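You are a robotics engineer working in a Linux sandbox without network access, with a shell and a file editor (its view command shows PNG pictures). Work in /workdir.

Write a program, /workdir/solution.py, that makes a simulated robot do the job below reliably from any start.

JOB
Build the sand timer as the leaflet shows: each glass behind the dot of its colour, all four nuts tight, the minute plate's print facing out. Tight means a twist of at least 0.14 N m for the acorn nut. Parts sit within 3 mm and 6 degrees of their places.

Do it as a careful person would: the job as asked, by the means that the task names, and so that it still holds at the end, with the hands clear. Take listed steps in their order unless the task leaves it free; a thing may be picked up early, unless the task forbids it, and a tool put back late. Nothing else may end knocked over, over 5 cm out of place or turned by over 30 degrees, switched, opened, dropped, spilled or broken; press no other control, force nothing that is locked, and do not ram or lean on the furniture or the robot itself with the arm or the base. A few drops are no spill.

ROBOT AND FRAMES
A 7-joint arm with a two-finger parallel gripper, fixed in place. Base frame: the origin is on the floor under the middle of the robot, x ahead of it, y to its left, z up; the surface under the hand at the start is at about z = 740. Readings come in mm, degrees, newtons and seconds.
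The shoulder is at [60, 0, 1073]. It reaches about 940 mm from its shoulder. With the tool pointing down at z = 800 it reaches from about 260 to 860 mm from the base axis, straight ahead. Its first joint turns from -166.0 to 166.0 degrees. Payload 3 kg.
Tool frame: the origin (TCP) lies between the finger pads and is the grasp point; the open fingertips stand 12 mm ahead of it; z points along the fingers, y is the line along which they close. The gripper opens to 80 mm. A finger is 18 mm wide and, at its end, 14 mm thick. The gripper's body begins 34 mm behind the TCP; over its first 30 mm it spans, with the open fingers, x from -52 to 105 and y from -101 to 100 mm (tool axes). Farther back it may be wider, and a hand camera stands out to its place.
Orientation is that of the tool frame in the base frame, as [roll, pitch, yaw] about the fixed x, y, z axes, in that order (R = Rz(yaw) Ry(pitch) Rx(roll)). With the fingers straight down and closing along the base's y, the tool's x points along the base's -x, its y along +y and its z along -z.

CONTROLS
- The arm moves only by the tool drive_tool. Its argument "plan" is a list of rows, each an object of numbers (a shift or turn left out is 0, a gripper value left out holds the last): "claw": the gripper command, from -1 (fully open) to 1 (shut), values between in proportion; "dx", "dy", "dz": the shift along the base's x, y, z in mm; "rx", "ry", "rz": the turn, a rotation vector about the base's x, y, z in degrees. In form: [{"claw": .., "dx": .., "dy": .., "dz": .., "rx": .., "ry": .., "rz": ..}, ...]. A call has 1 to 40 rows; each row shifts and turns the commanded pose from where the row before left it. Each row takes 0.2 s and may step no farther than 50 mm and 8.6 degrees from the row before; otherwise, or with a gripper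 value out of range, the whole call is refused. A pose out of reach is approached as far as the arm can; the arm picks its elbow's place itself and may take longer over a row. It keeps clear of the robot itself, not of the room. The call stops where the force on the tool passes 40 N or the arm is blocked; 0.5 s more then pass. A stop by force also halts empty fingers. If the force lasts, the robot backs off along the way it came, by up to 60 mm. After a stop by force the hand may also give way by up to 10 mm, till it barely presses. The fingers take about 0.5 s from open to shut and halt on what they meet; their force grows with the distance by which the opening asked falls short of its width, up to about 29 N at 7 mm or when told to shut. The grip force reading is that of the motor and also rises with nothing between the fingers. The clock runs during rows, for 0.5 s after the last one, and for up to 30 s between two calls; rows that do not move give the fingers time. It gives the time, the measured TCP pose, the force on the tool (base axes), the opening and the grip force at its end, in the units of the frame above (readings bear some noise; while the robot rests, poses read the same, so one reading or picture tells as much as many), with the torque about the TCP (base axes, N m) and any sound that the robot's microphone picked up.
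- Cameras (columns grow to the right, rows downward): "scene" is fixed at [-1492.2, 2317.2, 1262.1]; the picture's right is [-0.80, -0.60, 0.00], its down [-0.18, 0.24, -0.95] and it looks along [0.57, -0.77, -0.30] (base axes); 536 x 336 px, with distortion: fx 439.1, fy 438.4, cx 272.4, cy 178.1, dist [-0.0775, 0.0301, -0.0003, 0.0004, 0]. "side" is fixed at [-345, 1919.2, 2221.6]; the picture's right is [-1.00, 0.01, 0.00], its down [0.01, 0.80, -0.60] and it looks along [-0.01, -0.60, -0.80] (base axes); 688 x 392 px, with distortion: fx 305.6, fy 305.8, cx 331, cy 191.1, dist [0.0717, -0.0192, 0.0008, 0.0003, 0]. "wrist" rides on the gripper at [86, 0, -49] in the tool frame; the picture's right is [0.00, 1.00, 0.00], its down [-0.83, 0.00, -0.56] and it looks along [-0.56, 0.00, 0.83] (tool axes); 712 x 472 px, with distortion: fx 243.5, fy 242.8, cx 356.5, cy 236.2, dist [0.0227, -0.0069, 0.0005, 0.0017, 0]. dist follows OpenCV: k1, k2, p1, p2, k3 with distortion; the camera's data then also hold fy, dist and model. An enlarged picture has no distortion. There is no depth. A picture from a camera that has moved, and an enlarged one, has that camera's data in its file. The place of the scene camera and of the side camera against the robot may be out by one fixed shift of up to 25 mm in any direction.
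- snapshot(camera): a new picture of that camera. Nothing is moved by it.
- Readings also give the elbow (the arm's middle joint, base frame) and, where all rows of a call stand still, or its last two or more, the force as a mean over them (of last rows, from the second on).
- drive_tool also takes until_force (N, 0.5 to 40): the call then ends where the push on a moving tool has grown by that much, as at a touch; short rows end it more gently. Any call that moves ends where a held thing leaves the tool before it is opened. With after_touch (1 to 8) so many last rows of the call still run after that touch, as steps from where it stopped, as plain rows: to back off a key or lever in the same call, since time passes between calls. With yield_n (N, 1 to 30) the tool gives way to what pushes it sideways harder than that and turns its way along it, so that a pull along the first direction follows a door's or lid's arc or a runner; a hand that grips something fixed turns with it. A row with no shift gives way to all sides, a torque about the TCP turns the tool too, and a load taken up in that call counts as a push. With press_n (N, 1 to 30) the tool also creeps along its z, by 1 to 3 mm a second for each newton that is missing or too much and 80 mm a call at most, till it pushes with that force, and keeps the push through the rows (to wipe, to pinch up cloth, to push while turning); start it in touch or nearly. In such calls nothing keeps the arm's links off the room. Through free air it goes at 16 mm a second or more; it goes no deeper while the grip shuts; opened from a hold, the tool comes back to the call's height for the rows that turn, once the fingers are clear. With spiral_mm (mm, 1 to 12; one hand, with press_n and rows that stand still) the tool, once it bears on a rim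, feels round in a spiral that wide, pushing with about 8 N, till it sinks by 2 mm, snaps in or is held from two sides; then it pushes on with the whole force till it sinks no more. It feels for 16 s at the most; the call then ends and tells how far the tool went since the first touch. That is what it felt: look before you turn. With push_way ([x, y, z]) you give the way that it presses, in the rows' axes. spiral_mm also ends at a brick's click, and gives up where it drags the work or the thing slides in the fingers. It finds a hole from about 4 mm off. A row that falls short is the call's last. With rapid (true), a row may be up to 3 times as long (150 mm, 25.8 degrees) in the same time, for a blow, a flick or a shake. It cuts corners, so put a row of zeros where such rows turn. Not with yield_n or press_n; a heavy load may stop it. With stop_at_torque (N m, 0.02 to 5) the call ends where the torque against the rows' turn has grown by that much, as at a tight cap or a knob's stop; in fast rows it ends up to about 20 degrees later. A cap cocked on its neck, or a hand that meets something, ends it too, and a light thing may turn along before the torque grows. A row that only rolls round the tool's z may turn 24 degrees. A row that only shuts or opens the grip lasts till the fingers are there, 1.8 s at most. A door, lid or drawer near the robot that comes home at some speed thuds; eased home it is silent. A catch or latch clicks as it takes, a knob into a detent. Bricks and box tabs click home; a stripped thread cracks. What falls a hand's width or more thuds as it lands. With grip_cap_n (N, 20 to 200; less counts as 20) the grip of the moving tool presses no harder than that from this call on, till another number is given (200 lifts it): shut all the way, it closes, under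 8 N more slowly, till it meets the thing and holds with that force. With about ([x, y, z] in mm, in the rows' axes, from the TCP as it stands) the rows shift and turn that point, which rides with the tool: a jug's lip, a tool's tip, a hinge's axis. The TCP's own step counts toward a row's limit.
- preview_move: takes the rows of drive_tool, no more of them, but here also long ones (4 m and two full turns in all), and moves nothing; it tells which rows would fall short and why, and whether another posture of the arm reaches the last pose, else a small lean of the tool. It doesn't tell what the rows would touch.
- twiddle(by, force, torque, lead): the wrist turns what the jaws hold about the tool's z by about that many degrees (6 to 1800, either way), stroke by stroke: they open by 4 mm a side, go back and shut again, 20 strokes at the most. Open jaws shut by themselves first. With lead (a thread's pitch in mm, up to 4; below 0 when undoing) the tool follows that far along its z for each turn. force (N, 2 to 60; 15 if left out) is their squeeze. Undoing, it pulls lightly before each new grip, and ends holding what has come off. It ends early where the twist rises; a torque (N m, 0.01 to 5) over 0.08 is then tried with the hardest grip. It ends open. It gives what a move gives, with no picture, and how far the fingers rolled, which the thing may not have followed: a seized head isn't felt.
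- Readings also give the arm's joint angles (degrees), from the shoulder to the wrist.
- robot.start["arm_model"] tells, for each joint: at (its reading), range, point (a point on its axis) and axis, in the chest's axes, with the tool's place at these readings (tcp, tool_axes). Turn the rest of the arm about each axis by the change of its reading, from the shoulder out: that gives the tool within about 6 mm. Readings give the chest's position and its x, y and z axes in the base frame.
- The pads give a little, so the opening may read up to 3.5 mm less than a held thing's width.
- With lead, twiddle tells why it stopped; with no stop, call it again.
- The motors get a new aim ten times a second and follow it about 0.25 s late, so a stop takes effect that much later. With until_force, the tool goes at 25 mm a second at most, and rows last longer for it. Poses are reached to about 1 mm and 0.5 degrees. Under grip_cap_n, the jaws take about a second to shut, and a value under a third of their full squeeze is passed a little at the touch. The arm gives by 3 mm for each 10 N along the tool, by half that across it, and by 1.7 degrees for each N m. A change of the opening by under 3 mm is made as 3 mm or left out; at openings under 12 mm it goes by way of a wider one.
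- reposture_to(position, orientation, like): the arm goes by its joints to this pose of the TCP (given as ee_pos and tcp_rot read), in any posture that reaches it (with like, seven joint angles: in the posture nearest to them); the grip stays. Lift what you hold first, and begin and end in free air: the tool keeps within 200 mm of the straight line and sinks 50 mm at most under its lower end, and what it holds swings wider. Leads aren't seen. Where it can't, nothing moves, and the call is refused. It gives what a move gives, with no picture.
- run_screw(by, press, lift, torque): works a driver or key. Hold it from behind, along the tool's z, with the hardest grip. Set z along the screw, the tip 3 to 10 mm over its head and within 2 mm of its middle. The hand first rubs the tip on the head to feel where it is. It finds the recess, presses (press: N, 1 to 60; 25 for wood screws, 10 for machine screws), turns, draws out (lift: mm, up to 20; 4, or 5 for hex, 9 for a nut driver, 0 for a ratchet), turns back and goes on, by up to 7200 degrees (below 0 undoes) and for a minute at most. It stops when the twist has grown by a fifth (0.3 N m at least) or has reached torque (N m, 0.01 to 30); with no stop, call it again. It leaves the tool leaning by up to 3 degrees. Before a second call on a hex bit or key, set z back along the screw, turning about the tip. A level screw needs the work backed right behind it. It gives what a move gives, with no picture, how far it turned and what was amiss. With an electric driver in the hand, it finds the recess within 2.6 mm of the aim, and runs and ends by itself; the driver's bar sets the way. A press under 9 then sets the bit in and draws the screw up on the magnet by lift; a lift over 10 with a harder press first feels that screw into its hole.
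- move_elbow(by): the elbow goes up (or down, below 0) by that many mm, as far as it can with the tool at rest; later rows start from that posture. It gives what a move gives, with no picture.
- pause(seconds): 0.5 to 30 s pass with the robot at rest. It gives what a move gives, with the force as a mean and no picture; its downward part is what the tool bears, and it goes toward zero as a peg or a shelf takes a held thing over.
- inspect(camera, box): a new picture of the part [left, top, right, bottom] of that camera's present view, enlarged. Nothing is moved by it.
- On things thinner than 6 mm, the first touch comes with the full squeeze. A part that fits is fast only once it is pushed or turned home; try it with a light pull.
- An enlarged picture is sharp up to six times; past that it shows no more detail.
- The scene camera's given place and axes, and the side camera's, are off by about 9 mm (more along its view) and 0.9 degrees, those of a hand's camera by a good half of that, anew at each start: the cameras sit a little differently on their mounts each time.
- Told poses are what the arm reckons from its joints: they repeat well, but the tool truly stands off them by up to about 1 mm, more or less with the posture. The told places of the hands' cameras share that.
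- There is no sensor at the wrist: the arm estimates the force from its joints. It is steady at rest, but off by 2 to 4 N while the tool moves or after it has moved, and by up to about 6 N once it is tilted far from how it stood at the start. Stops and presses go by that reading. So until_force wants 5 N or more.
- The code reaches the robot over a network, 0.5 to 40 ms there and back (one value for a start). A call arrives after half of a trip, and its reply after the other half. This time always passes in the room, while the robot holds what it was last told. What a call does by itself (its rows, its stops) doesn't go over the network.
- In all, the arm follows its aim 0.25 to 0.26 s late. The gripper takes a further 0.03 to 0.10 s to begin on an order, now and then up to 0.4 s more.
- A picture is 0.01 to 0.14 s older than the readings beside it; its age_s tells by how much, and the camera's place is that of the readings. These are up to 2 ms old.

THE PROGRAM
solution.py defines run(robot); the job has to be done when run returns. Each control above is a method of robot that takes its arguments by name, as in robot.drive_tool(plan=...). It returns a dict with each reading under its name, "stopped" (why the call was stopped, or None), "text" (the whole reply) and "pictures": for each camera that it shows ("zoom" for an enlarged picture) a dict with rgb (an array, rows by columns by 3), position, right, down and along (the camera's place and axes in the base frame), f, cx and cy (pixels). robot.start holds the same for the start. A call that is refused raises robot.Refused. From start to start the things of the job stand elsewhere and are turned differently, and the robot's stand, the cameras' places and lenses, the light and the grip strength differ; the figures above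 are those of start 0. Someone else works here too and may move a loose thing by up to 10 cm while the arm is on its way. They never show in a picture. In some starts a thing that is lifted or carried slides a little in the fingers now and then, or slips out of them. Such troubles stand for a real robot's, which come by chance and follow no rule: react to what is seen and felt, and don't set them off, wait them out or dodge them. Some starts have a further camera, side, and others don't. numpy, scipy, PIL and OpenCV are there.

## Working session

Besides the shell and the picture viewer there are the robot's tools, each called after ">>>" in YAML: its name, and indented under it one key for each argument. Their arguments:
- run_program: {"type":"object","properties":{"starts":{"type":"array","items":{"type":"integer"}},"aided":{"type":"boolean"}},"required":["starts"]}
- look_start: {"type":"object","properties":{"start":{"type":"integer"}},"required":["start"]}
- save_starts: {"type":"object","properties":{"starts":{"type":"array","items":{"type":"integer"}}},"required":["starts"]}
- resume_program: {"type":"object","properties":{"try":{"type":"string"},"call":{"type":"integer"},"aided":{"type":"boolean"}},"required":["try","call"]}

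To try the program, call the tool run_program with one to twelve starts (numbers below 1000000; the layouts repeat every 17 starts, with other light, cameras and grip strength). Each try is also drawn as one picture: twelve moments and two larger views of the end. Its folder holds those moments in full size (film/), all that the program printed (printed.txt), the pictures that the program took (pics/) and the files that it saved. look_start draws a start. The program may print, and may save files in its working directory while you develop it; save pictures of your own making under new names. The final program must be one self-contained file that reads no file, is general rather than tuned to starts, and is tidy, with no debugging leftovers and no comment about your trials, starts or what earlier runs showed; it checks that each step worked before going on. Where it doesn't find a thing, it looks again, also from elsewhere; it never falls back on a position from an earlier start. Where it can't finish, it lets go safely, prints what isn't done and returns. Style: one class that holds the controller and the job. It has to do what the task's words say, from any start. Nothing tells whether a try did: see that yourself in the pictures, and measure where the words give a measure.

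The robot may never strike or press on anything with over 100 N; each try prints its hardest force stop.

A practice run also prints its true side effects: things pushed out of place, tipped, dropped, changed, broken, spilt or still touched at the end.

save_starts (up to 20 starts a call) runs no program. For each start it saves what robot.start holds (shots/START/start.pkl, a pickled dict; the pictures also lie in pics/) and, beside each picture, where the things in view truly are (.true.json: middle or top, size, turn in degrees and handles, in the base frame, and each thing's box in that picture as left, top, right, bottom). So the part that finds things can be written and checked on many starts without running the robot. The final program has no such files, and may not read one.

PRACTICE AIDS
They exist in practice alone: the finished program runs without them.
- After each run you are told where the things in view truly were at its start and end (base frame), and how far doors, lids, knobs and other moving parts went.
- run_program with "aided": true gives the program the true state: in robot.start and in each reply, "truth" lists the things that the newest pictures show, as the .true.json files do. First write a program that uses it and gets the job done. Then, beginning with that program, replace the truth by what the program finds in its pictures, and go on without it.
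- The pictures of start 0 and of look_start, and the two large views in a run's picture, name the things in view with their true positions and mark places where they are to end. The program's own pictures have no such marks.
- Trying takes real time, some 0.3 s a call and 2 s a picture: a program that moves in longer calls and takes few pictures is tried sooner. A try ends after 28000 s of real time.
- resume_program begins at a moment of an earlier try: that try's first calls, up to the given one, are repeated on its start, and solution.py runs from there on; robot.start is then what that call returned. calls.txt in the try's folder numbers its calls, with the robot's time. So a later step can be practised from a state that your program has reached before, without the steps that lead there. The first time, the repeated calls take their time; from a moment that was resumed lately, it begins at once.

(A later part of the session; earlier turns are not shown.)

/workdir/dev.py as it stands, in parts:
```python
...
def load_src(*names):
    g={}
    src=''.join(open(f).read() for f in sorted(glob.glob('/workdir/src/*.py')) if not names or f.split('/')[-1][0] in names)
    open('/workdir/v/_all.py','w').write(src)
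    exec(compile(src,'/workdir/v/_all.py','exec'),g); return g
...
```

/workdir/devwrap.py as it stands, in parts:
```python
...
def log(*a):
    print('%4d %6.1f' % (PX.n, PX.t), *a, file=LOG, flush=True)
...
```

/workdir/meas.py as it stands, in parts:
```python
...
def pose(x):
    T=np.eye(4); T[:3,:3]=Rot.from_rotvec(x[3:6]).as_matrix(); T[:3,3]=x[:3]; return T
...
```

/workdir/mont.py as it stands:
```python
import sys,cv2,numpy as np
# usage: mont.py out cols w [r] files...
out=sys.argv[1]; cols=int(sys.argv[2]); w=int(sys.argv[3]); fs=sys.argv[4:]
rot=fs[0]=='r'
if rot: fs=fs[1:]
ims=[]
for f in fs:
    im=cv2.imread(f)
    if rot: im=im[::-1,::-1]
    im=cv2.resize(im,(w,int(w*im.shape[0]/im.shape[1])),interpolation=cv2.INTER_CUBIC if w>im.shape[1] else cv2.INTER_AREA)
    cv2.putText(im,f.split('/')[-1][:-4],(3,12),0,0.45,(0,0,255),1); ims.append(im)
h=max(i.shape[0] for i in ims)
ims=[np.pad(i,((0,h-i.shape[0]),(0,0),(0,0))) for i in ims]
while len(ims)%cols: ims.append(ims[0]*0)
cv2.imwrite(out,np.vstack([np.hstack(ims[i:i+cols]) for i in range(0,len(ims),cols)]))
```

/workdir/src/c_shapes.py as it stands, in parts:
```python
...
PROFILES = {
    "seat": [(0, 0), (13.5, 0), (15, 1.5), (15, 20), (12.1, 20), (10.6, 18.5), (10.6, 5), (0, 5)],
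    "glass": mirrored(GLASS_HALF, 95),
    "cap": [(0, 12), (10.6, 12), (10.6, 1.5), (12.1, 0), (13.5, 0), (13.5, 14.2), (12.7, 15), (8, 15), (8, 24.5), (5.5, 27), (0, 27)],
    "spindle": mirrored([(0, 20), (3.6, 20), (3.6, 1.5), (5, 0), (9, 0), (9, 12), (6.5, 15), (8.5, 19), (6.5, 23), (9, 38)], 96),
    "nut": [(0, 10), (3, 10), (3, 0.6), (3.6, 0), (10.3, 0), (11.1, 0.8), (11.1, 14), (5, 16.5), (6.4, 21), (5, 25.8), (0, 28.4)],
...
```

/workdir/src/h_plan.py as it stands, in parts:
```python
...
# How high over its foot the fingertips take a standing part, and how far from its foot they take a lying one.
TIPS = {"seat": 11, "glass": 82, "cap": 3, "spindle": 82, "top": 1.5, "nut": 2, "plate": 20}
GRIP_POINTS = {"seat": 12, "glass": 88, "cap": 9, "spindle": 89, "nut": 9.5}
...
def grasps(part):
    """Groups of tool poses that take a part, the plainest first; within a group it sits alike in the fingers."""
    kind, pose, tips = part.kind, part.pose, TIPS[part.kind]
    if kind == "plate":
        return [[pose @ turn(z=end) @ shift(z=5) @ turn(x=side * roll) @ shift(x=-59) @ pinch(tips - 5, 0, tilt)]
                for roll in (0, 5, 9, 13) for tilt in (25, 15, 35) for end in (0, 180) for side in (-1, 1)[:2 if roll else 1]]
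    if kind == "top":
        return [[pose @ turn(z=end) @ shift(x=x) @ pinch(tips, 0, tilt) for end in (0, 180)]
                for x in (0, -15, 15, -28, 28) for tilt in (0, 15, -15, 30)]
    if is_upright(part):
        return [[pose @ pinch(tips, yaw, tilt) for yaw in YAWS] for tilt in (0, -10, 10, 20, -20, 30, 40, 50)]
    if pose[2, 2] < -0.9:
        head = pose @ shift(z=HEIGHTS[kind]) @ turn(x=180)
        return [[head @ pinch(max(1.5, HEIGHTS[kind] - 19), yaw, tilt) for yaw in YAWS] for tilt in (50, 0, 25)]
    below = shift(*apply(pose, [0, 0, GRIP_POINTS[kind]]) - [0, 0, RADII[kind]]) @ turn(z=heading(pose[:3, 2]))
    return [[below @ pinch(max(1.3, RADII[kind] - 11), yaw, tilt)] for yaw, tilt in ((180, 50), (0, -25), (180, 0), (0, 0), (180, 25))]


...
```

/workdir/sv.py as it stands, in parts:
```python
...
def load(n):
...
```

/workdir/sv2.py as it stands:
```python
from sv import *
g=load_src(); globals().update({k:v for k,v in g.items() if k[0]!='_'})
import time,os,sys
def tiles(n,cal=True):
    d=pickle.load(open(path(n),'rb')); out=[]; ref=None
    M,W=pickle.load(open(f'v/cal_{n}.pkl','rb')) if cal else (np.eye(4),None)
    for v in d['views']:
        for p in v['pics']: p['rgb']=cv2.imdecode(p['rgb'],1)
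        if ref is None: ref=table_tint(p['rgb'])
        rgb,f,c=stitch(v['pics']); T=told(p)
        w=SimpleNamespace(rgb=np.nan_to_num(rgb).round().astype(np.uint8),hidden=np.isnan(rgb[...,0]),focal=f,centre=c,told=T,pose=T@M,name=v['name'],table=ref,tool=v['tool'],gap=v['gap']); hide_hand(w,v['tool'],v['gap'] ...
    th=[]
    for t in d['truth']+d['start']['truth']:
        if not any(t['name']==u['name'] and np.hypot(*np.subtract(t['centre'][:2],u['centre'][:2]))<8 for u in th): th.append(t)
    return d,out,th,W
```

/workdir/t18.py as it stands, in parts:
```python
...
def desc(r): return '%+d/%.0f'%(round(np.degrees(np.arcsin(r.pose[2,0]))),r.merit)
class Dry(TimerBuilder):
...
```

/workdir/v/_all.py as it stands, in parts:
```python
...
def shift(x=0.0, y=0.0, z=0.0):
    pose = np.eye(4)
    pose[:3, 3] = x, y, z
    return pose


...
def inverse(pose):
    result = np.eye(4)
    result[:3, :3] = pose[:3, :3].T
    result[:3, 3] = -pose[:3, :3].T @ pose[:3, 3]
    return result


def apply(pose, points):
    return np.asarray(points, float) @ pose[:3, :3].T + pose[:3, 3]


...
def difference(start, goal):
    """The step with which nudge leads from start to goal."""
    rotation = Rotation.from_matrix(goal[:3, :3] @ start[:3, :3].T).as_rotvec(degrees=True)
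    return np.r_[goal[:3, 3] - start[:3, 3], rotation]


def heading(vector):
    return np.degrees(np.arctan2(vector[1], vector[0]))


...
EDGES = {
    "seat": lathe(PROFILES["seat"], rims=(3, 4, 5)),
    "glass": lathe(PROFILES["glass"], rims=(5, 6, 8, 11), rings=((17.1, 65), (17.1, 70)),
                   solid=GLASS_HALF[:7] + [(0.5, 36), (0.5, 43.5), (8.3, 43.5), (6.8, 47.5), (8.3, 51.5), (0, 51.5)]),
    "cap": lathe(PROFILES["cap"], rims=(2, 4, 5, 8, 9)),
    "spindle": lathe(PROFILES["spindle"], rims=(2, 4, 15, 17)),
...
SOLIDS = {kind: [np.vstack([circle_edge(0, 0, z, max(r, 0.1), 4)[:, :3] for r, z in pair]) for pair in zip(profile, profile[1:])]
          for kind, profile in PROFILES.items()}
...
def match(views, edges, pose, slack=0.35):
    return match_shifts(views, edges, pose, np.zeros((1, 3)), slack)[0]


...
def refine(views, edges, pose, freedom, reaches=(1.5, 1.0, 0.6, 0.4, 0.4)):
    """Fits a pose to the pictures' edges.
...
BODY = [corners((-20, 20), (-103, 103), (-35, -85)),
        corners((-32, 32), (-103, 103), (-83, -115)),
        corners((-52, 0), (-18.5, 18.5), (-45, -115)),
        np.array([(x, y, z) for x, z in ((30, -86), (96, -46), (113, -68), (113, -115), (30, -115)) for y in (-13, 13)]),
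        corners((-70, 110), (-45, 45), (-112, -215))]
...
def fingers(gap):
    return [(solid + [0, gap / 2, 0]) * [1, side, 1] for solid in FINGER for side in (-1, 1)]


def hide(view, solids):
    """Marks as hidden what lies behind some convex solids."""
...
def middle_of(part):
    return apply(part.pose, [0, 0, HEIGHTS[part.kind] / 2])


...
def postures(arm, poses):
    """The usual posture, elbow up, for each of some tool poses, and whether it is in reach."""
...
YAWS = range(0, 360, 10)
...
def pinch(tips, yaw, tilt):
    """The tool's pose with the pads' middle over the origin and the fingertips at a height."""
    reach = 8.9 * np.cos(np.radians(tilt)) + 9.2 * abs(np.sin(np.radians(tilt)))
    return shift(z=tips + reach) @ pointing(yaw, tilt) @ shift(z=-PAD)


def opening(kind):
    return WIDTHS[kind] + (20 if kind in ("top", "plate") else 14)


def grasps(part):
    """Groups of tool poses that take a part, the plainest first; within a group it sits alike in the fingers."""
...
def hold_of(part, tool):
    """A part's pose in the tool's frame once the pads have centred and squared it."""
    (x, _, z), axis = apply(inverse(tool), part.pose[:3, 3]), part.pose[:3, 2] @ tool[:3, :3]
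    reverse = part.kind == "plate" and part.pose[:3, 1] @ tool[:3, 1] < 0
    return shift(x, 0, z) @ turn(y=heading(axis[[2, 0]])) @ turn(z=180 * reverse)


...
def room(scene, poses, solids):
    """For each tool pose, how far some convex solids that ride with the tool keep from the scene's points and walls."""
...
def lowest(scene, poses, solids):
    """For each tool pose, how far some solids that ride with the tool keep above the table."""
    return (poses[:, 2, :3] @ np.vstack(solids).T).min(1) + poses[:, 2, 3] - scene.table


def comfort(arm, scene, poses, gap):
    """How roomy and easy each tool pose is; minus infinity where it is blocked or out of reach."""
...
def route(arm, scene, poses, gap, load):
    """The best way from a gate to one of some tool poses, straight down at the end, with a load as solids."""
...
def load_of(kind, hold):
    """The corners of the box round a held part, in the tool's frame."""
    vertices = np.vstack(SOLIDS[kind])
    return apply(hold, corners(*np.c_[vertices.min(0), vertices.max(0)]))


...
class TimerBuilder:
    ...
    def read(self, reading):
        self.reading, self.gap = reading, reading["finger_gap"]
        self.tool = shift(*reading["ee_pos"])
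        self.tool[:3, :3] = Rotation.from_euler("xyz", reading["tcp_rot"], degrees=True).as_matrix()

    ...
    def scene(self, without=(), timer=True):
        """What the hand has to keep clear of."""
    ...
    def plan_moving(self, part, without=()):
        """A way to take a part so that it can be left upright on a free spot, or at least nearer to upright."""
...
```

```bash
cd /workdir; cat > t19.py <<'EOF'
from dev import *
import sys,re
globals().update(load_src())
np.set_printoptions(legacy='1.25',suppress=True,precision=1,linewidth=200)
for run in sys.argv[1:]:
    print(run); H={}; B={}
    L=open(run+'/log.txt').read().split('\n'); last=None
    for l in L:
        if not l.strip(): continue
        b=l[12:].strip()
        if b.startswith('TAKE'): h0=None
        if b.startswith('held'):
            d=pickle.load(open(run+'/v%04d.pkl'%int(l[:4]),'rb')); v=d['view']; p=d['held']; e=EDGES[p.kind]
            if h0 is None: h0=p.hold
            f=refine([v],e,d['tool']@h0,3*np.c_[np.eye(3),np.zeros((3,3))],(2,1.5,1,.6,.4,.4))
            a=refine([v],e,d['tool']@h0,2*np.c_[d['tool'][:3,:2].T,np.zeros((2,3))],(2,1.5,1,.6,.4,.4))
            H.setdefault(p.kind,[]).append(np.r_[difference(h0,inverse(d['tool'])@f)[:3],difference(h0,inverse(d['tool'])@a)[:2],10*match([v],e,f,.5),10*match([v],e,a,.5)])
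        if b.startswith('base') and int(l[:4])>62:
            d=pickle.load(open(run+'/v%04d.pkl'%int(l[:4]),'rb')); v=d['view']; base=d['base']
            hide(v,[apply(base@s.pose,so) for s in d['steps'] if s.placed for so in SOLIDS[s.kind]])
            f=refine([v],base_edges,base,3*np.eye(6)[[0,1,2,5]],(2,1.5,1,.6,.4,.4))
            B.setdefault(int((d['tool'][2,3]-740)//40*40),[]).append(f[2,3]-base[2,3])
    for k,x in H.items(): print('  ',k,np.mean(x,0),'sd',np.std(x,0))
    print('   base dz by tool height',{k:'%.1f/%.1f'%(np.mean(x),np.std(x)) for k,x in sorted(B.items())})
EOF
python t19.py runs/016_start{0,1,3,8}; sed -n '/^ 284/,/^ 347/p' runs/016_start1/log.txt | cut -c1-170 | grep -v sight
```

```text
runs/016_start0
   seat [ 0.7  0.1 -0.6 -0.3  0.1  9.8  9.5] sd [0.3 0.3 0.2 0.3 0.3 0.1 0.2]
   glass [0.4 0.3 0.2 0.6 0.3 8.7 8.6] sd [0.4 0.2 0.3 0.6 0.2 0.2 0.2]
   cap [ 0.4  0.2 -0.7 -0.5  0.2  9.7  8.9] sd [0.4 0.2 0.3 0.5 0.2 0.1 0.8]
   spindle [ 1.1 -0.1 -1.4  0.3 -0.1  8.8  7.5] sd [0.2 0.3 0.3 0.3 0.3 0.2 0.2]
   base dz by tool height {40: '0.4/0.1', 120: '0.5/0.5', 160: '0.3/0.3', 200: '0.0/0.3', 240: '0.0/0.4'}
runs/016_start1
   seat [ 0.5  0.3 -0.4 -0.1  0.3  9.7  9.6] sd [0.3 0.2 0.2 0.5 0.2 0.1 0.1]
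   glass [-0.1  0.1  0.1  0.   0.1  8.6  8.5] sd [0.4 0.2 0.2 0.3 0.2 0.2 0.2]
   cap [ 0.4  0.3 -0.7 -0.5  0.3  9.8  9.4] sd [0.1 0.2 0.2 0.3 0.1 0.2 0.3]
   spindle [ 0.6  0.  -0.9 -0.1  0.   8.8  8.1] sd [0.6 0.2 0.3 0.6 0.2 0.2 0.6]
   base dz by tool height {40: '0.2/0.2', 120: '0.1/0.2', 160: '-0.1/0.4', 240: '-0.2/0.5'}
runs/016_start3
   seat [ 0.6  0.4 -0.7 -0.6  0.4  9.7  9.2] sd [0.3 0.4 0.3 0.5 0.3 0.2 0.4]
   glass [ 0.3  0.5 -0.2  0.1  0.5  8.5  8.4] sd [0.5 0.4 0.2 0.4 0.4 0.5 0.5]
   cap [ 0.7  0.4 -0.8 -0.5  0.4  9.5  8.9] sd [0.2 0.2 0.1 0.3 0.2 0.1 0.3]
   spindle [ 1.4 -0.1 -1.3  0.5 -0.1  8.5  7.5] sd [0.3 0.3 0.4 0.3 0.2 0.1 0.2]
   base dz by tool height {40: '0.6/0.1', 120: '0.4/0.1', 160: '0.3/0.3', 200: '0.3/0.0', 240: '0.3/0.1'}
runs/016_start8
   seat [ 0.2  0.2 -0.5 -0.6  0.3  9.7  9.6] sd [0.5 0.1 0.2 0.7 0.1 0.1 0.2]
   glass [-0.4  0.3  0.2 -0.2  0.3  8.5  8.5] sd [0.2 0.3 0.2 0.1 0.2 0.3 0.4]
   cap [ 0.1 -0.  -0.4 -0.4  0.   9.5  9.4] sd [0.2 0.2 0.3 0.6 0.2 0.1 0.2]
   spindle [ 0.8  0.2 -0.8 -0.3  0.2  8.6  8.1] sd [0.3 0.3 0.2 0.4 0.2 0.1 0.2]
   base dz by tool height {40: '0.1/0.2', 120: '-0.1/0.1', 160: '-0.3/0.1', 200: '0.1/0.0', 240: '-0.5/0.5'}
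 284  348.9 TAKE spindle wood [ 740.8 -357.2  795.9] upright tilt [0. 0.] merit -2
 291  357.1   feel False short by [-0.  -0.6 -0.3] F [-3.0, 1.6, 1.4]
 292  358.4   grip 0 -> 16.4 28.6
 294  362.5 -- cpu 0.9
 294  362.5 INSTALL spindle at [-80.  28.  22.] tilt [-0.1  0. ] merit -2
 297  367.2   base score 0.97 d [-0.2 -0.  -0.1] TRUE-est [-0.6  0.4 -0.4] yaw -99.0 tilt 0
 298  367.2   held spindle match 0.83 -> 0.83 d [0. 0. 0. 0. 0. 0.] free 0.90 [ 0.5 -0.1 -0.7] TRUE-est [ 0.2 -0.4  0.2] yaw 121.0 tilt 0
 300  368.6   base score 0.96 d [-0.1 -0.1 -0. ] TRUE-est [-0.5  0.4 -0.4] yaw -99.0 tilt 0
 301  368.6   held spindle match 0.77 -> 0.77 d [0. 0. 0. 0. 0. 0.] free 0.89 [ 0.6 -0.2 -1. ] TRUE-est [ 0.1 -0.6  0.5] yaw 121.0 tilt 0
 303  372.4   feel False short by [-0.2  0.2 -0.1] F [-2.7, 1.3, -1.5]
 304  376.9   feel False short by [-0.3 -0.   0.4] F [-1.1, 1.7, 0.7]
 305  379.0   feel False short by [-0.2 -0.4 -3.7] F [-2.7, 1.8, 5.9]
 308  383.3   base score 0.97 d [-0.1  0.2  0.1] TRUE-est [-0.4  0.3 -0.4] yaw -99.0 tilt 0
 309  383.3   held spindle match 0.66 -> 0.91 d [-0.9  0.1 -0.3  0.  -0.2  0. ] free 0.90 [ 0.1  0.  -0.1] TRUE-est [-0.7 -0.4  0.7] yaw 122.0 tilt 1
 311  387.0   feel False short by [-0.3 -0.5  1.4] F [-1.3, 3.4, -0.3]
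 312  391.6   feel False short by [ 0.  -0.6  1.2] F [0.4, 2.4, 2.6]
 313  393.5    drive_tool pos [698.2, 111.0, 856.3] F [-0.5, 1.6, 3.9] gap 16.4 stopped in row 7: the force on the tool changed by as much as was aske []
 313  393.5   feel True short by [-0.3 -0.4 -4.3] F [-0.5, 1.6, 3.9]
 314  394.4   grip 28 -> 28.5 0.1
 315  395.6 -- cpu 1.5
 316  397.7 TAKE spindle wood [ 747.5 -237.   795.9] upright tilt [0. 0.] merit -2
 323  407.4   feel False short by [-0.7  0.  -0.2] F [-0.8, -0.6, -0.9]
 324  408.3   grip 0 -> 16.8 28.9
 326  412.2 -- cpu 0.8
 326  412.2 INSTALL spindle at [-80. -28.  22.] tilt [-0.1  0. ] merit -2
 329  414.6   base score 0.99 d [ 0.4 -0.1 -0.1] TRUE-est [-0.8  0.4 -0.4] yaw -99.0 tilt 0
 330  414.6   held spindle match 0.80 -> 0.80 d [0. 0. 0. 0. 0. 0.] free 0.90 [ 0.3  0.2 -0.7] TRUE-est [ 0.  -0.   0.8] yaw 138.0 tilt 0
 332  416.1   base score 0.99 d [-0.1 -0.1  0. ] TRUE-est [-0.8  0.5 -0.4] yaw -99.0 tilt 0
 333  416.1   held spindle match 0.81 -> 0.81 d [0. 0. 0. 0. 0. 0.] free 0.90 [ 0.3  0.2 -0.6] TRUE-est [-0.1  0.1 -0.1] yaw 138.0 tilt 0
 335  419.9   feel False short by [-0.3 -0.1  0.1] F [-0.3, 1.6, -0.6]
 336  421.0    drive_tool pos [643.1, 120.0, 959.6] F [-1.3, 1.2, -0.4] gap 16.8 stopped in row 3: the force on the tool changed by as much as was aske []
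 336  421.0   feel True short by [ -0.   -0.3 -95.2] F [-1.3, 1.2, -0.4]
 339  423.2   base score 0.99 d [-0.   0.1 -0. ] TRUE-est [-0.7  0.4 -0.4] yaw -99.0 tilt 0
 340  423.2   held spindle match 0.75 -> 0.75 d [0. 0. 0. 0. 0. 0.] free 0.88 [ 0.3  0.3 -0.7] TRUE-est [-0.1 -0.1  0.1] yaw 139.0 tilt 0
 342  427.0   feel False short by [ 0.2  0.1 -0.3] F [-2.5, 0.1, -1.2]
 343  431.5   feel False short by [ 0.2 -0.3  1.1] F [-1.1, 1.1, 0.0]
 344  433.6    drive_tool pos [642.8, 119.9, 856.6] F [-2.4, 2.1, 1.0] gap 16.8 stopped in row 8: the force on the tool changed by as much as was aske []
 344  433.6   feel True short by [ 0.3 -0.2 -4.2] F [-2.4, 2.1, 1.0]
 345  434.3   grip 28 -> 28.1 0.0
 346  435.4 -- cpu 1.5
 347  437.4 TAKE spindle wood [ 737.5 -417.4  795.9] upright tilt [-10.   0.] merit -3
```

```bash
cd /workdir; grep -l -i plate exp*.py; for f in exp10.py exp11.py; do echo "## $f"; cat $f | cut -c1-260; done; for r in runs/010_start0 runs/011_start0 runs/012_start0; do echo "## $r"; wc -l $r/printed.txt; done
```

```text
exp8.py
## exp10.py
def run(robot):
    b=B(robot)
    def nut():
        r=b.r.inspect(camera='wrist',box=[200,40,512,248])
        return [t for t in r.get('truth',[]) if 'nut' in t['name'] and t['centre'][2]>800]
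    b.pick(shift(562.6,-261.2,754)@turn(z=0)@DOWN,40,'nut')
    P=W@shift(80,-28,130+14)@turn(z=180)@DOWN
    b.fly(shift(z=70)@P); b.go(shift(z=12)@P,still=1)
    b.go(P,step=1,until_force=5,tag='on'); print(nut())
    b.go(shift(z=2)@b.T,step=1,still=2,tag='pull')
    b.go(P,step=1,until_force=5,tag='on')
    for k in range(4):
        b.last=b.r.twiddle(by=1800,force=15,torque=0.06,lead=1.0); b.aim=b.T; b.show('twiddle'); print(b.last['tcp_rot'],b.last['joint angles'],nut())
        if b.last['stopped']: break
    b.zoom(b.T[:3,3]-[0,0,10],60,'nut_tw')
    j=b.last['joint angles'][6]
    b.go(b.T@turn(z=-j-100),still=1); print(b.last['joint angles'])
    b.grip(0); T=b.T
    for k in range(1,45):
        b.go(T@turn(z=4*k),still=2); n=nut()
        print(4*k,round(-difference(T,b.T)[5],1),b.last['moment'],b.last['ft_force'],n and n[0]['yaw'],[x for x in b.last['text'].split('\n') if 'sound' in x or 'crack' in x])
        if k==12: b.grip(34); b.grip(0)
    b.grip(34); b.go(shift(z=60)@b.T); b.zoom(W[:3,3]+[0,0,100],120,'done')
## exp11.py
def run(robot):
    b=B(robot)
    def nut():
        f=lambda r:[(t['yaw'],t['centre'][2]) for t in r.get('truth',[]) if 'nut' in t['name'] and t['centre'][2]>800]
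        n=f(b.r.snapshot(camera='wrist'))
        if n: return n
        T=b.T; b.go(shift(z=40)@T,still=1); n=f(b.r.snapshot(camera='wrist')); b.go(T,step=20,still=1); return n,'up'
    print(nut(),b.last['joint angles'][6])
    for k in range(8):
        T=b.T; b.aim=T; m0=b.r.pause(seconds=0.5)['moment']; b.grip(0,tag='')
        b.last=b.r.drive_tool(plan=[{'rz':-5}]*5+[{'dx':0}]*3); m=b.last['moment']; b.aim=turn(z=0)@nudge(T,[0,0,0,0,0,-25]); e=difference(b.aim,b.T)[5]
        b.last=b.r.drive_tool(plan=[{'claw':.15}]); print('turn',k,m0[2],m[2],b.last['moment'][2],round(e,2),nut())
    for tq in (0.14,0.2,0.2,0.3,0.3,0.5,1.0):
        b.last=b.r.twiddle(by=360,force=15,torque=tq,lead=1.0); b.aim=b.T; b.show('twiddle %s'%tq); print(nut())
## runs/010_start0
22 runs/010_start0/printed.txt
## runs/011_start0
62 runs/011_start0/printed.txt
## runs/012_start0
23 runs/012_start0/printed.txt
```

```bash
cd /workdir; grep -n -i -A28 "plate" exp8.py | cut -c1-240 | head -60; for r in runs/00[3-7]_start0; do echo "## $r"; grep -i -E "plate|push|dip" $r/printed.txt | cut -c1-200 | head -24; done
```

```text
53:    b.fly(shift(z=200)@G); b.go(shift(z=100)@G,gap=20,still=1); b.zoom(L[:3,3],100,'plate'); b.go(G,step=4,until_force=7,tag='at'); b.grip(0); b.zoom(b.T[:3,3],100,'plate_grip')
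54:    b.go(shift(z=30)@G,step=5,still=1,tag='lift'); b.zoom(b.T[:3,3],100,'plate_held'); b.go(shift(z=170)@G,still=1); b.zoom(b.T[:3,3],150,'plate_held')
55-    hold=inverse(L)@G
56-    S=W@shift(-SLOT_END,SLOT_Y,DECK+1)@turn(y=5)@shift(25,0,0)
57-    P=S@hold
58-    b.fly(shift(z=150)@P); b.go(shift(z=15)@P,step=20,still=1,tag='over'); b.zoom(S[:3,3]+[-30,0,10],120,'over')
59-    b.go(shift(z=-8)@P,step=1,until_force=5,tag='down'); b.zoom(S[:3,3]+[-30,0,10],120,'down'); b.grip(16); b.zoom(S[:3,3]+[-30,0,10],120,'released')
60-    T=b.T; b.go(T@shift(z=-40),step=10,still=1); b.zoom(S[:3,3]+[-30,0,10],120,'left')
61-    Q=W@tilted(-125,SLOT_Y,42,0,25)
62-    b.go(W@tilted(-135,SLOT_Y,80,0,25),gap=0,still=3); b.go(Q,step=10,still=1,tag='behind')
63-    for x in (-105,-90,-80,-74):
64-        b.go(W@tilted(x,SLOT_Y,42,0,25),step=2,until_force=7,tag='push'); b.zoom(S[:3,3]+[-30,0,10],120,'push')
65-    b.go(W@tilted(-110,SLOT_Y,70,0,25)); b.go(W@tilted(-110,SLOT_Y,200,0,25),still=1); b.zoom(S[:3,3]+[-30,0,10],100,'end')
66-def e4(b):
67-    b.pick(shift(575.1,134.3,763)@turn(z=100)@DOWN,50,'seat')
68-    P=W@shift(0,0,14+23)@turn(z=180)@DOWN
69-    b.fly(shift(z=170)@P)
70-    for o in [(2,0,0),(0,3,0),(-2,-2,0)]:
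71-        H=nudge(P,np.r_[W[:3,:3]@o,0,0,0])
72-        b.go(shift(z=14)@H,still=1); b.go(shift(z=-4)@H,step=1.5,until_force=5,tag='rim')
73-        b.last=b.r.drive_tool(plan=[{'dx':0}]*5,press_n=8,spiral_mm=4); b.aim=b.T; b.show('spiral'); b.zoom(b.T[:3,3]-[0,0,10],70,'spiral')
74-        b.go(shift(z=20)@b.T,step=10)
75-    for o in [(1.5,0,0),(0,2,0)]:
76-        H=nudge(P,np.r_[W[:3,:3]@o,0,0,0])
77-        b.go(shift(z=10)@H,still=1)
78-        b.last=b.r.drive_tool(plan=[{'dz':-1.5}]*8,yield_n=2); b.aim=b.T; b.show('yield')
79-        b.go(shift(z=20)@b.T,step=10)
80-    put(b,P,45,'seat',hi=170,out=170)
81-    G=W@shift(80,0,125)@turn(z=180)@DOWN
82-    b.go(shift(z=40)@G,gap=80); b.go(G,step=10,still=1); b.grip(0); b.zoom(b.T[:3,3],100,'rods')
## runs/003_start0
cap [{'name': 'timer base', 'centre': [591.0, -55.0, 808.0], 'size': [210.0, 116.0, 137.0], 'yaw': 169.0, 'tilt': 0, 'foot_top_z': [740.0, 877.0]}, {'name': 'cork seat', 'centre': [575.0, 134.0, 750.0
cork [{'name': 'timer base', 'centre': [591.0, -55.0, 808.0], 'size': [210.0, 116.0, 137.0], 'yaw': 169.0, 'tilt': 0, 'foot_top_z': [740.0, 877.0]}, {'name': 'cork seat', 'centre': [575.0, 134.0, 750.
yellow [{'name': 'timer base', 'centre': [591.0, -55.0, 808.0], 'size': [210.0, 116.0, 137.0], 'yaw': 169.0, 'tilt': 0, 'foot_top_z': [740.0, 877.0]}, {'name': 'cork seat', 'centre': [575.0, 134.0, 75
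blue [{'name': 'timer base', 'centre': [591.0, -55.0, 808.0], 'size': [210.0, 116.0, 137.0], 'yaw': 169.0, 'tilt': 0, 'foot_top_z': [740.0, 877.0]}, {'name': 'cork seat', 'centre': [575.0, 134.0, 750.
## runs/004_start0
spindle [{'name': 'minute plate', 'centre': [750.0, 11.0, 761.0], 'size': [130.0, 3.0, 32.0], 'yaw': -104.0, 'tilt': 0, 'foot_top_z': [745.0, 777.0]}]
nut1 [{'name': 'minute plate', 'centre': [750.0, 11.0, 761.0], 'size': [130.0, 3.0, 32.0], 'yaw': -104.0, 'tilt': 0, 'foot_top_z': [745.0, 777.0]}]
nut2 [{'name': 'minute plate', 'centre': [750.0, 11.0, 761.0], 'size': [130.0, 3.0, 32.0], 'yaw': -104.0, 'tilt': 0, 'foot_top_z': [745.0, 777.0]}]
nut3 [{'name': 'minute plate', 'centre': [750.0, 11.0, 761.0], 'size': [130.0, 3.0, 32.0], 'yaw': -104.0, 'tilt': 0, 'foot_top_z': [745.0, 777.0]}]
top [{'name': 'minute plate', 'centre': [750.0, 11.0, 761.0], 'size': [130.0, 3.0, 32.0], 'yaw': -104.0, 'tilt': 0, 'foot_top_z': [745.0, 777.0]}]
base [{'name': 'minute plate', 'centre': [750.0, 11.0, 761.0], 'size': [130.0, 3.0, 32.0], 'yaw': -104.0, 'tilt': 0, 'foot_top_z': [745.0, 777.0]}]
base2 [{'name': 'minute plate', 'centre': [750.0, 11.0, 761.0], 'size': [130.0, 3.0, 32.0], 'yaw': -104.0, 'tilt': 0, 'foot_top_z': [745.0, 777.0]}]
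rod [{'name': 'minute plate', 'centre': [750.0, 11.0, 761.0], 'size': [130.0, 3.0, 32.0], 'yaw': -104.0, 'tilt': 0, 'foot_top_z': [745.0, 777.0]}]
## runs/005_start0
## runs/006_start0
## runs/007_start0
```

```bash
cd /workdir; (timeout 280 python t18.py 0 2 5 6 7 12 > v/d1.txt &  timeout 280 python t18.py 15 16 9 10 13 14 > v/d2.txt; wait); cat v/d1.txt v/d2.txt | sed 's/se[^ ]* //g; s/gl[^ ]* //g; s/ca[^ ]* //g; s/sp[^ ]* //g'
cat > t20.py <<'EOF'
from t18 import *
s=Dry(11)
cap=[p for p in s.loose if p.kind=='cap' and p.pose[0,3]>850][0]
print(cap.pose[:3,3], 'walls',s.walls, 'leaflet',s.leaflet[:3,3],heading(s.leaflet[:3,0]))
for p in s.loose: print(p.kind,p.pose[:3,3],end='; ')
sc=s.scene([p for p in s.loose if p.kind in('seat','glass')]+[cap])
for g in grasps(cap):
    g=np.array(g); j,ok=postures(s.arm,g); m=comfort(s.arm,sc,g,opening('cap'))
    print('\n',np.degrees(np.arcsin(g[0][2,0])).round(),[(y,round(room(sc,p[None],BODY)[0]),round(room(sc,p[None],fingers(41))[0]),round(lowest(sc,p[None],BODY)[0]),m_.round()) for y,p,o,m_ in zip(YAWS,g,ok,m) if o])
EOF
python t20.py
```

```text
The sand timer is built.
0 40s [[to+0/-1 nu+0/-1 nu+0/-1 SHIFT[ 0. 30.] [nu+0/-6_] [nu+50/-8^] nu+0/-1 SHIFT[ 0. 30.] [nu+25/-12_] [nu+50/-8^] nu+0/-1 SHIFT[15. 26.] pl+35/-16r0 x51 +31/-6
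The sand timer is built.
2 18s to+0/-1 nu+0/-2 [nu+50/-9^] nu+0/-1 [nu+0/-3_] [nu+50/-12^] nu+0/-1 [nu+50/-11^] nu+0/-1 SHIFT[-26. -15.] pl+35/-17r-9 x-51 +31/-7
The sand timer is built.
5 42s [[to+0/-2 nu+0/-1 nu+0/-1 nu+0/-1 [nu+50/-9^] nu+0/-1 SHIFT[-15. -26.] pl+35/-10r-5 x-51 +31/-6
The sand timer is built.
6 18s to+0/-7 nu+0/-1 nu+0/-1 [nu+0/-3_] [nu+50/-9^] nu+0/-1 SHIFT[30.  0.] [nu+0/-3_] [nu+50/-9^] nu+0/-1 pl+34/-20r-13 x-51 +31/-11
The sand timer is built.
7 18s to+0/-6 nu+0/-1 [nu+0/-5_] [nu+50/-8^] nu+0/-1 [nu+50/-8^] nu+0/-1 SHIFT[-15. -26.] [nu+25/-8_] [nu+50/-8^] nu+0/-1 pl+35/-11r5 x51 +31/-6
The sand timer is built.
12 27s to+0/-8 nu+0/-1 nu+0/-3 [nu+50/-9^] nu+0/-1 [nu+0/-5_] [nu+50/-8^] nu+0/-1 SHIFT[-30.   0.] pl+35/-15r5 x51 +31/-6
The sand timer is built.
15 26s [to+9/-6 nu+0/-1 nu+0/-1 [nu+0/-3_] [nu+50/-9^] nu+0/-1 [nu-25/-4_] [nu+50/-9^] nu+0/-1 SHIFT[-61. -35.] pl+35/-14r-5 x51 +31/-7
The sand timer is built.
16 38s [[to+0/-1 nu+0/-1 [nu+50/-8^] nu+0/-1 [nu+50/-8^] nu+0/-1 SHIFT[-26.  15.] [nu+50/-8^] nu+0/-1 SHIFT[15. 26.] pl+24/-17r-13 x-51 +21/-8
The sand timer is built.
9 14s to+0/-9 nu+0/-1 nu+0/-2 [nu-25/-4_] [nu+50/-9^] nu+0/-1 [nu-25/-5_] [nu+50/-9^] nu+0/-1 pl+35/-12r0 x51 +31/-7
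The sand timer is built.
10 13s to+0/-1 nu+0/-1 [nu+50/-9^] nu+0/-1 [nu+50/-9^] nu+0/-1 [nu+0/-3_] [nu+50/-9^] nu+0/-1 pl+35/-10r-9 x-51 +31/-6
The sand timer is built.
13 36s [[[to+0/-6 nu+0/-1 nu+0/-1 nu+0/-1 [nu+0/-3_] [nu+50/-8^] nu+0/-1 pl+15/-22r-13 x-51 +11/-12
The sand timer is built.
14 9s to+0/-1 nu+0/-1 nu+0/-1 [nu+0/-3_] [nu+50/-9^] nu+0/-1 [nu+50/-9^] nu+0/-1 pl+24/-22r13 x51 +21/-8
[877.5 344.5 739.9] walls [(array([-1.,  0.]), -1031.4998779296875), (array([-0., -1.]), -679.4998168945315), (array([0., 1.]), -577.4999389648435)] leaflet [829.5  50.1 739.9] -90.02212140800692
seat [588.7 367.8 739.9]; seat [594.5 120.2 739.9]; seat [714.5  74.4 739.9]; glass [699.1 300.6 745.9]; glass [694.  231.  745.9]; glass [704.  370.7 745.9]; cap [395.5 147.4 739.9]; cap [457.5 146.6 739.9]; cap [877.5 344.5 739.9]; spindle [ 775.9 -210.1  747.9]; spindle [ 767.7 -330.   747.9]; spindle [ 771.6 -270.2  747.9]; spindle [ 780.  -150.5  747.9]; top [ 696.  -234.6  758.1]; nut [ 407.6 -238.5  751. ]; nut [ 523.1 -141.7  751. ]; nut [ 607.5 -317.5  751. ]; nut [585.3   5.9 751. ]; plate [784.4 101.1 744.9]; 
 0.0 []

 -10.0 []

 10.0 []

 20.0 []

 -20.0 []

 30.0 []

 40.0 [(10, -13, 28, 19, -inf), (20, -18, 22, 19, -inf), (30, -13, 22, 19, -inf)]

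 50.0 [(0, -1, 30, 7, -inf), (10, -13, 28, 7, -inf), (20, -17, 20, 7, -inf)]
```

```bash
cd /workdir; cat > t20.py <<'EOF'
from t18 import *
s=Dry(11)
cap=[p for p in s.loose if p.kind=='cap' and p.pose[0,3]>850][0]
sc=s.scene([p for p in s.loose if p.kind in('seat','glass')]+[cap])
Y=np.arange(-30,30,5)
for tips,back in ((3,0),(7,0),(7,5),(16,0)):
  for tilt in (45,50,55,60):
    g=np.array([cap.pose@pinch(tips,y,tilt)@shift(z=-back) for y in Y]); j,ok=postures(s.arm,g); m=comfort(s.arm,sc,g,opening('cap'))
    r=route(s.arm,sc,g,41,load_of('cap',hold_of(cap,g[0])))
    print(tips,back,tilt,r and round(r.merit),[(y,round(room(sc,p[None],BODY)[0]),round(lowest(sc,p[None],BODY)[0]),round(q[3]),m_.round()) for y,p,o,m_,q in zip(Y,g,ok,m,j) if o][:4])
print(s.arm.limits)
EOF
python t20.py
```

```text
3 0 45 None [(5, -7, 13, 35, -inf), (10, -13, 13, 37, -inf), (15, -16, 13, 39, -inf), (20, -19, 13, 40, -inf)]
3 0 50 None [(0, -1, 7, 33, -inf), (5, -7, 7, 36, -inf), (10, -13, 7, 38, -inf), (15, -17, 7, 39, -inf)]
3 0 55 None [(0, 1, 1, 32, -inf), (5, -6, 1, 33, -inf), (10, -11, 1, 36, -inf), (15, -16, 1, 37, -inf)]
3 0 60 None [(10, -11, -5, 36, -inf)]
7 0 45 None [(0, 0, 17, 33, -inf), (5, -6, 17, 37, -inf), (10, -12, 17, 39, -inf), (15, -15, 17, 41, -inf)]
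7 0 50 -12 [(-5, 8, 11, 32, -12.0), (0, 2, 11, 35, -inf), (5, -4, 11, 38, -inf), (10, -10, 11, 40, -inf)]
7 0 55 -14 [(-5, 9, 5, 33, -14.0), (0, 3, 5, 35, -16.0), (5, -4, 5, 35, -inf), (10, -10, 5, 38, -inf)]
7 0 60 None [(-5, 4, -1, 32, -inf), (0, 4, -1, 33, -inf), (5, -3, -1, 32, -inf), (10, -10, -1, 39, -inf)]
7 5 45 -11 [(-5, 8, 21, 36, -11.0), (0, 3, 21, 40, -15.0), (5, -3, 21, 42, -inf), (10, -8, 21, 44, -inf)]
7 5 50 -9 [(-10, 16, 14, 33, -9.0), (-5, 11, 14, 38, -9.0), (0, 5, 14, 41, -12.0), (5, -1, 14, 43, -inf)]
7 5 55 -10 [(-10, 13, 8, 35, -11.0), (-5, 13, 8, 38, -10.0), (0, 7, 8, 40, -10.0), (5, 1, 8, 41, -inf)]
7 5 60 None [(-10, 4, 1, 36, -inf), (-5, 4, 1, 38, -inf), (0, 4, 1, 38, -inf), (5, 1, 1, 42, -inf)]
16 0 45 -11 [(-5, 10, 26, 33, -11.0), (0, 5, 26, 38, -13.0), (5, -1, 26, 41, -inf), (10, -7, 26, 43, -inf)]
16 0 50 -9 [(-5, 11, 20, 36, -9.0), (0, 6, 20, 39, -12.0), (5, 0, 20, 41, -inf), (10, -7, 20, 43, -inf)]
16 0 55 -8 [(-10, 19, 14, 33, -9.0), (-5, 13, 14, 37, -8.0), (0, 7, 14, 38, -11.0), (5, 1, 14, 39, -inf)]
16 0 60 -11 [(-10, 11, 8, 34, -12.0), (-5, 12, 8, 36, -11.0), (0, 9, 8, 36, -11.0), (5, 1, 8, 38, -inf)]
[[-164.  -99. -164.    6. -164.  -33. -209.]
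 [ 164.   99.  164.  174.  164.  179.  119.]]
```

```bash
cd /workdir; python - <<'EOF'
import re
p='src/h_plan.py'; s=open(p).read()
s=s.replace('"cap": 3, "spindle": 82','"cap": 6, "spindle": 82')
s=s.replace("return [[pose @ pinch(tips, yaw, tilt) for yaw in YAWS] for tilt in (0, -10, 10, 20, -20, 30, 40, 50)]",
"return [[pose @ pinch(tips, yaw, tilt) for yaw in range(0, 360, 10 if tilt < 30 else 5)]\n                for tilt in (0, -10, 10, 20, -20, 30, 40, 50)]")
open(p,'w').write(s)
EOF
cat > t21.py <<'EOF'
from t18 import *
for n in map(int,sys.argv[1:]):
    s=Dry(n); out=[]
    for p in [p for p in s.loose if p.kind=='nut']:
        a=s.plan_moving(p)
        keep=s.loose; s.loose=[q for q in keep if q.kind in('nut','plate')]
        b0=s.plan_moving(p)
        for st in s.steps[:14]: st.placed=True
        b=s.plan_moving(p)
        for st in s.steps[:14]: st.placed=False
        s.loose=keep
        if not b or b.merit<-12: out.append((apply(inverse(s.base),middle_of(p)).round(),a and desc(a),b0 and desc(b0),b and desc(b)))
    print(n,out)
EOF
python t21.py 0 6 7 16 & timeout 400 python t18.py 11; wait
```

```text
Trouble: there is no way to fit a cap
11 6s se+0/-9 se+10/-10 se+10/-10 gl+0/-0 gl+0/-3 gl+0/-3 ca+0/-5 ca-10/-6
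0 [(array([-26., 109.,  11.]), '+0/-2', '+0/-2', None), (array([-108.,   92.,   11.]), None, None, None)]
6 [(array([ 40., 100.,  11.]), '+0/-6', '+0/-6', None)]
7 [(array([ -88., -121.,   11.]), '+25/-8', '+25/-9', None)]
16 [(array([157., -45.,  11.]), None, None, None)]
```

```bash
cd /workdir; sed -i 's/"cap": 6, "spindle": 82/"cap": 7, "spindle": 82/' src/h_plan.py; timeout 400 python t18.py 11
```

```text
The sand timer is built.
11 26s se+0/-9 se+10/-10 se+10/-10 gl+0/-0 gl+0/-3 gl+0/-3 ca+0/-5 ca-10/-6 ca+50/-35 sp+0/-2 sp+0/-2 sp-10/-3 sp+20/-7 to+0/-7 [nu+50/-8^] nu+0/-1 [nu-25/-4_] [nu+50/-8^] nu+0/-1 SHIFT[26. 15.] [nu+50/-8^] nu+0/-1 SHIFT[30.  0.] [nu-25/-3_] [nu+50/-8^] nu+0/-1 pl+24/-21r13 x51 +21/-8
```

```bash
cd /workdir; python - <<'EOF'
p='src/c_shapes.py'; s=open(p).read()
s=s.replace("(15, 1.5), (15, 20)","(15.08, 1.5), (15.08, 20)")
s=s.replace("(13.5, 0), (13.5, 14.2), (12.7, 15), (8, 15), (8, 24.5)","(13.58, 0), (13.58, 14.2), (12.8, 15), (8.05, 15), (8.05, 24.5)")
s=s.replace("(9, 0), (9, 12), (6.5, 15), (8.5, 19), (6.5, 23), (9, 38)","(9.08, 0), (9.08, 12), (6.6, 15), (8.6, 19), (6.6, 23), (9.08, 38)")
open(p,'w').write(s)
EOF
python t19.py runs/016_start{0,1,3,8} | grep -v "base dz"; python mont.py v/m.png 4 400 runs/016_start0/o00{76,78}*.jpg runs/016_start0/o0{194,196}*.jpg $(ls runs/016_start0/*held_cap*.jpg | tail -1) $(ls runs/016_start0/*held_spin*.jpg | tail -1) $(ls runs/016_start0/*base.jpg | tail -1)  $(ls runs/016_start0/*sight_spin*.jpg | tail -1)
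```

```text
runs/016_start0
   seat [ 0.4  0.1 -0.4 -0.3  0.1  9.8  9.6] sd [0.3 0.3 0.2 0.3 0.3 0.1 0.2]
   glass [0.4 0.3 0.2 0.6 0.3 8.7 8.6] sd [0.4 0.2 0.3 0.6 0.2 0.2 0.2]
   cap [ 0.2  0.2 -0.6 -0.7  0.2  9.5  9. ] sd [0.3 0.2 0.3 0.6 0.2 0.1 0.6]
   spindle [ 0.4 -0.1 -1.  -0.1 -0.1  8.5  7.6] sd [0.3 0.3 0.2 0.4 0.3 0.2 0.2]
runs/016_start1
   seat [ 0.2  0.3 -0.2 -0.1  0.3  9.7  9.7] sd [0.3 0.2 0.2 0.5 0.2 0.1 0.1]
   glass [-0.1  0.1  0.1  0.   0.1  8.6  8.5] sd [0.4 0.2 0.2 0.3 0.2 0.2 0.2]
   cap [ 0.2  0.3 -0.6 -0.6  0.3  9.7  9.5] sd [0.1 0.2 0.2 0.3 0.1 0.2 0.1]
   spindle [ 0.2  0.  -0.6 -0.6  0.   8.7  8.3] sd [0.6 0.2 0.3 0.4 0.2 0.3 0.4]
runs/016_start3
   seat [ 0.3  0.4 -0.5 -0.6  0.4  9.7  9.4] sd [0.3 0.4 0.3 0.5 0.3 0.1 0.3]
   glass [ 0.3  0.5 -0.2  0.1  0.5  8.5  8.4] sd [0.5 0.4 0.2 0.4 0.4 0.5 0.5]
   cap [ 0.5  0.4 -0.7 -0.7  0.4  9.4  9. ] sd [0.2 0.2 0.1 0.3 0.2 0.1 0.2]
   spindle [ 0.6 -0.1 -0.9 -0.2 -0.1  8.2  7.6] sd [0.4 0.3 0.5 0.3 0.2 0.1 0.2]
runs/016_start8
   seat [-0.1  0.2 -0.3 -0.6  0.3  9.7  9.7] sd [0.5 0.1 0.1 0.7 0.1 0.1 0.1]
   glass [-0.4  0.3  0.2 -0.2  0.3  8.5  8.5] sd [0.2 0.3 0.2 0.1 0.2 0.3 0.4]
   cap [-0.1  0.  -0.2 -0.5  0.   9.6  9.5] sd [0.2 0.2 0.3 0.6 0.2 0.1 0.2]
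   spindle [ 0.2  0.2 -0.5 -0.6  0.3  8.3  8. ] sd [0.4 0.3 0.3 0.3 0.3 0.2 0.2]
```

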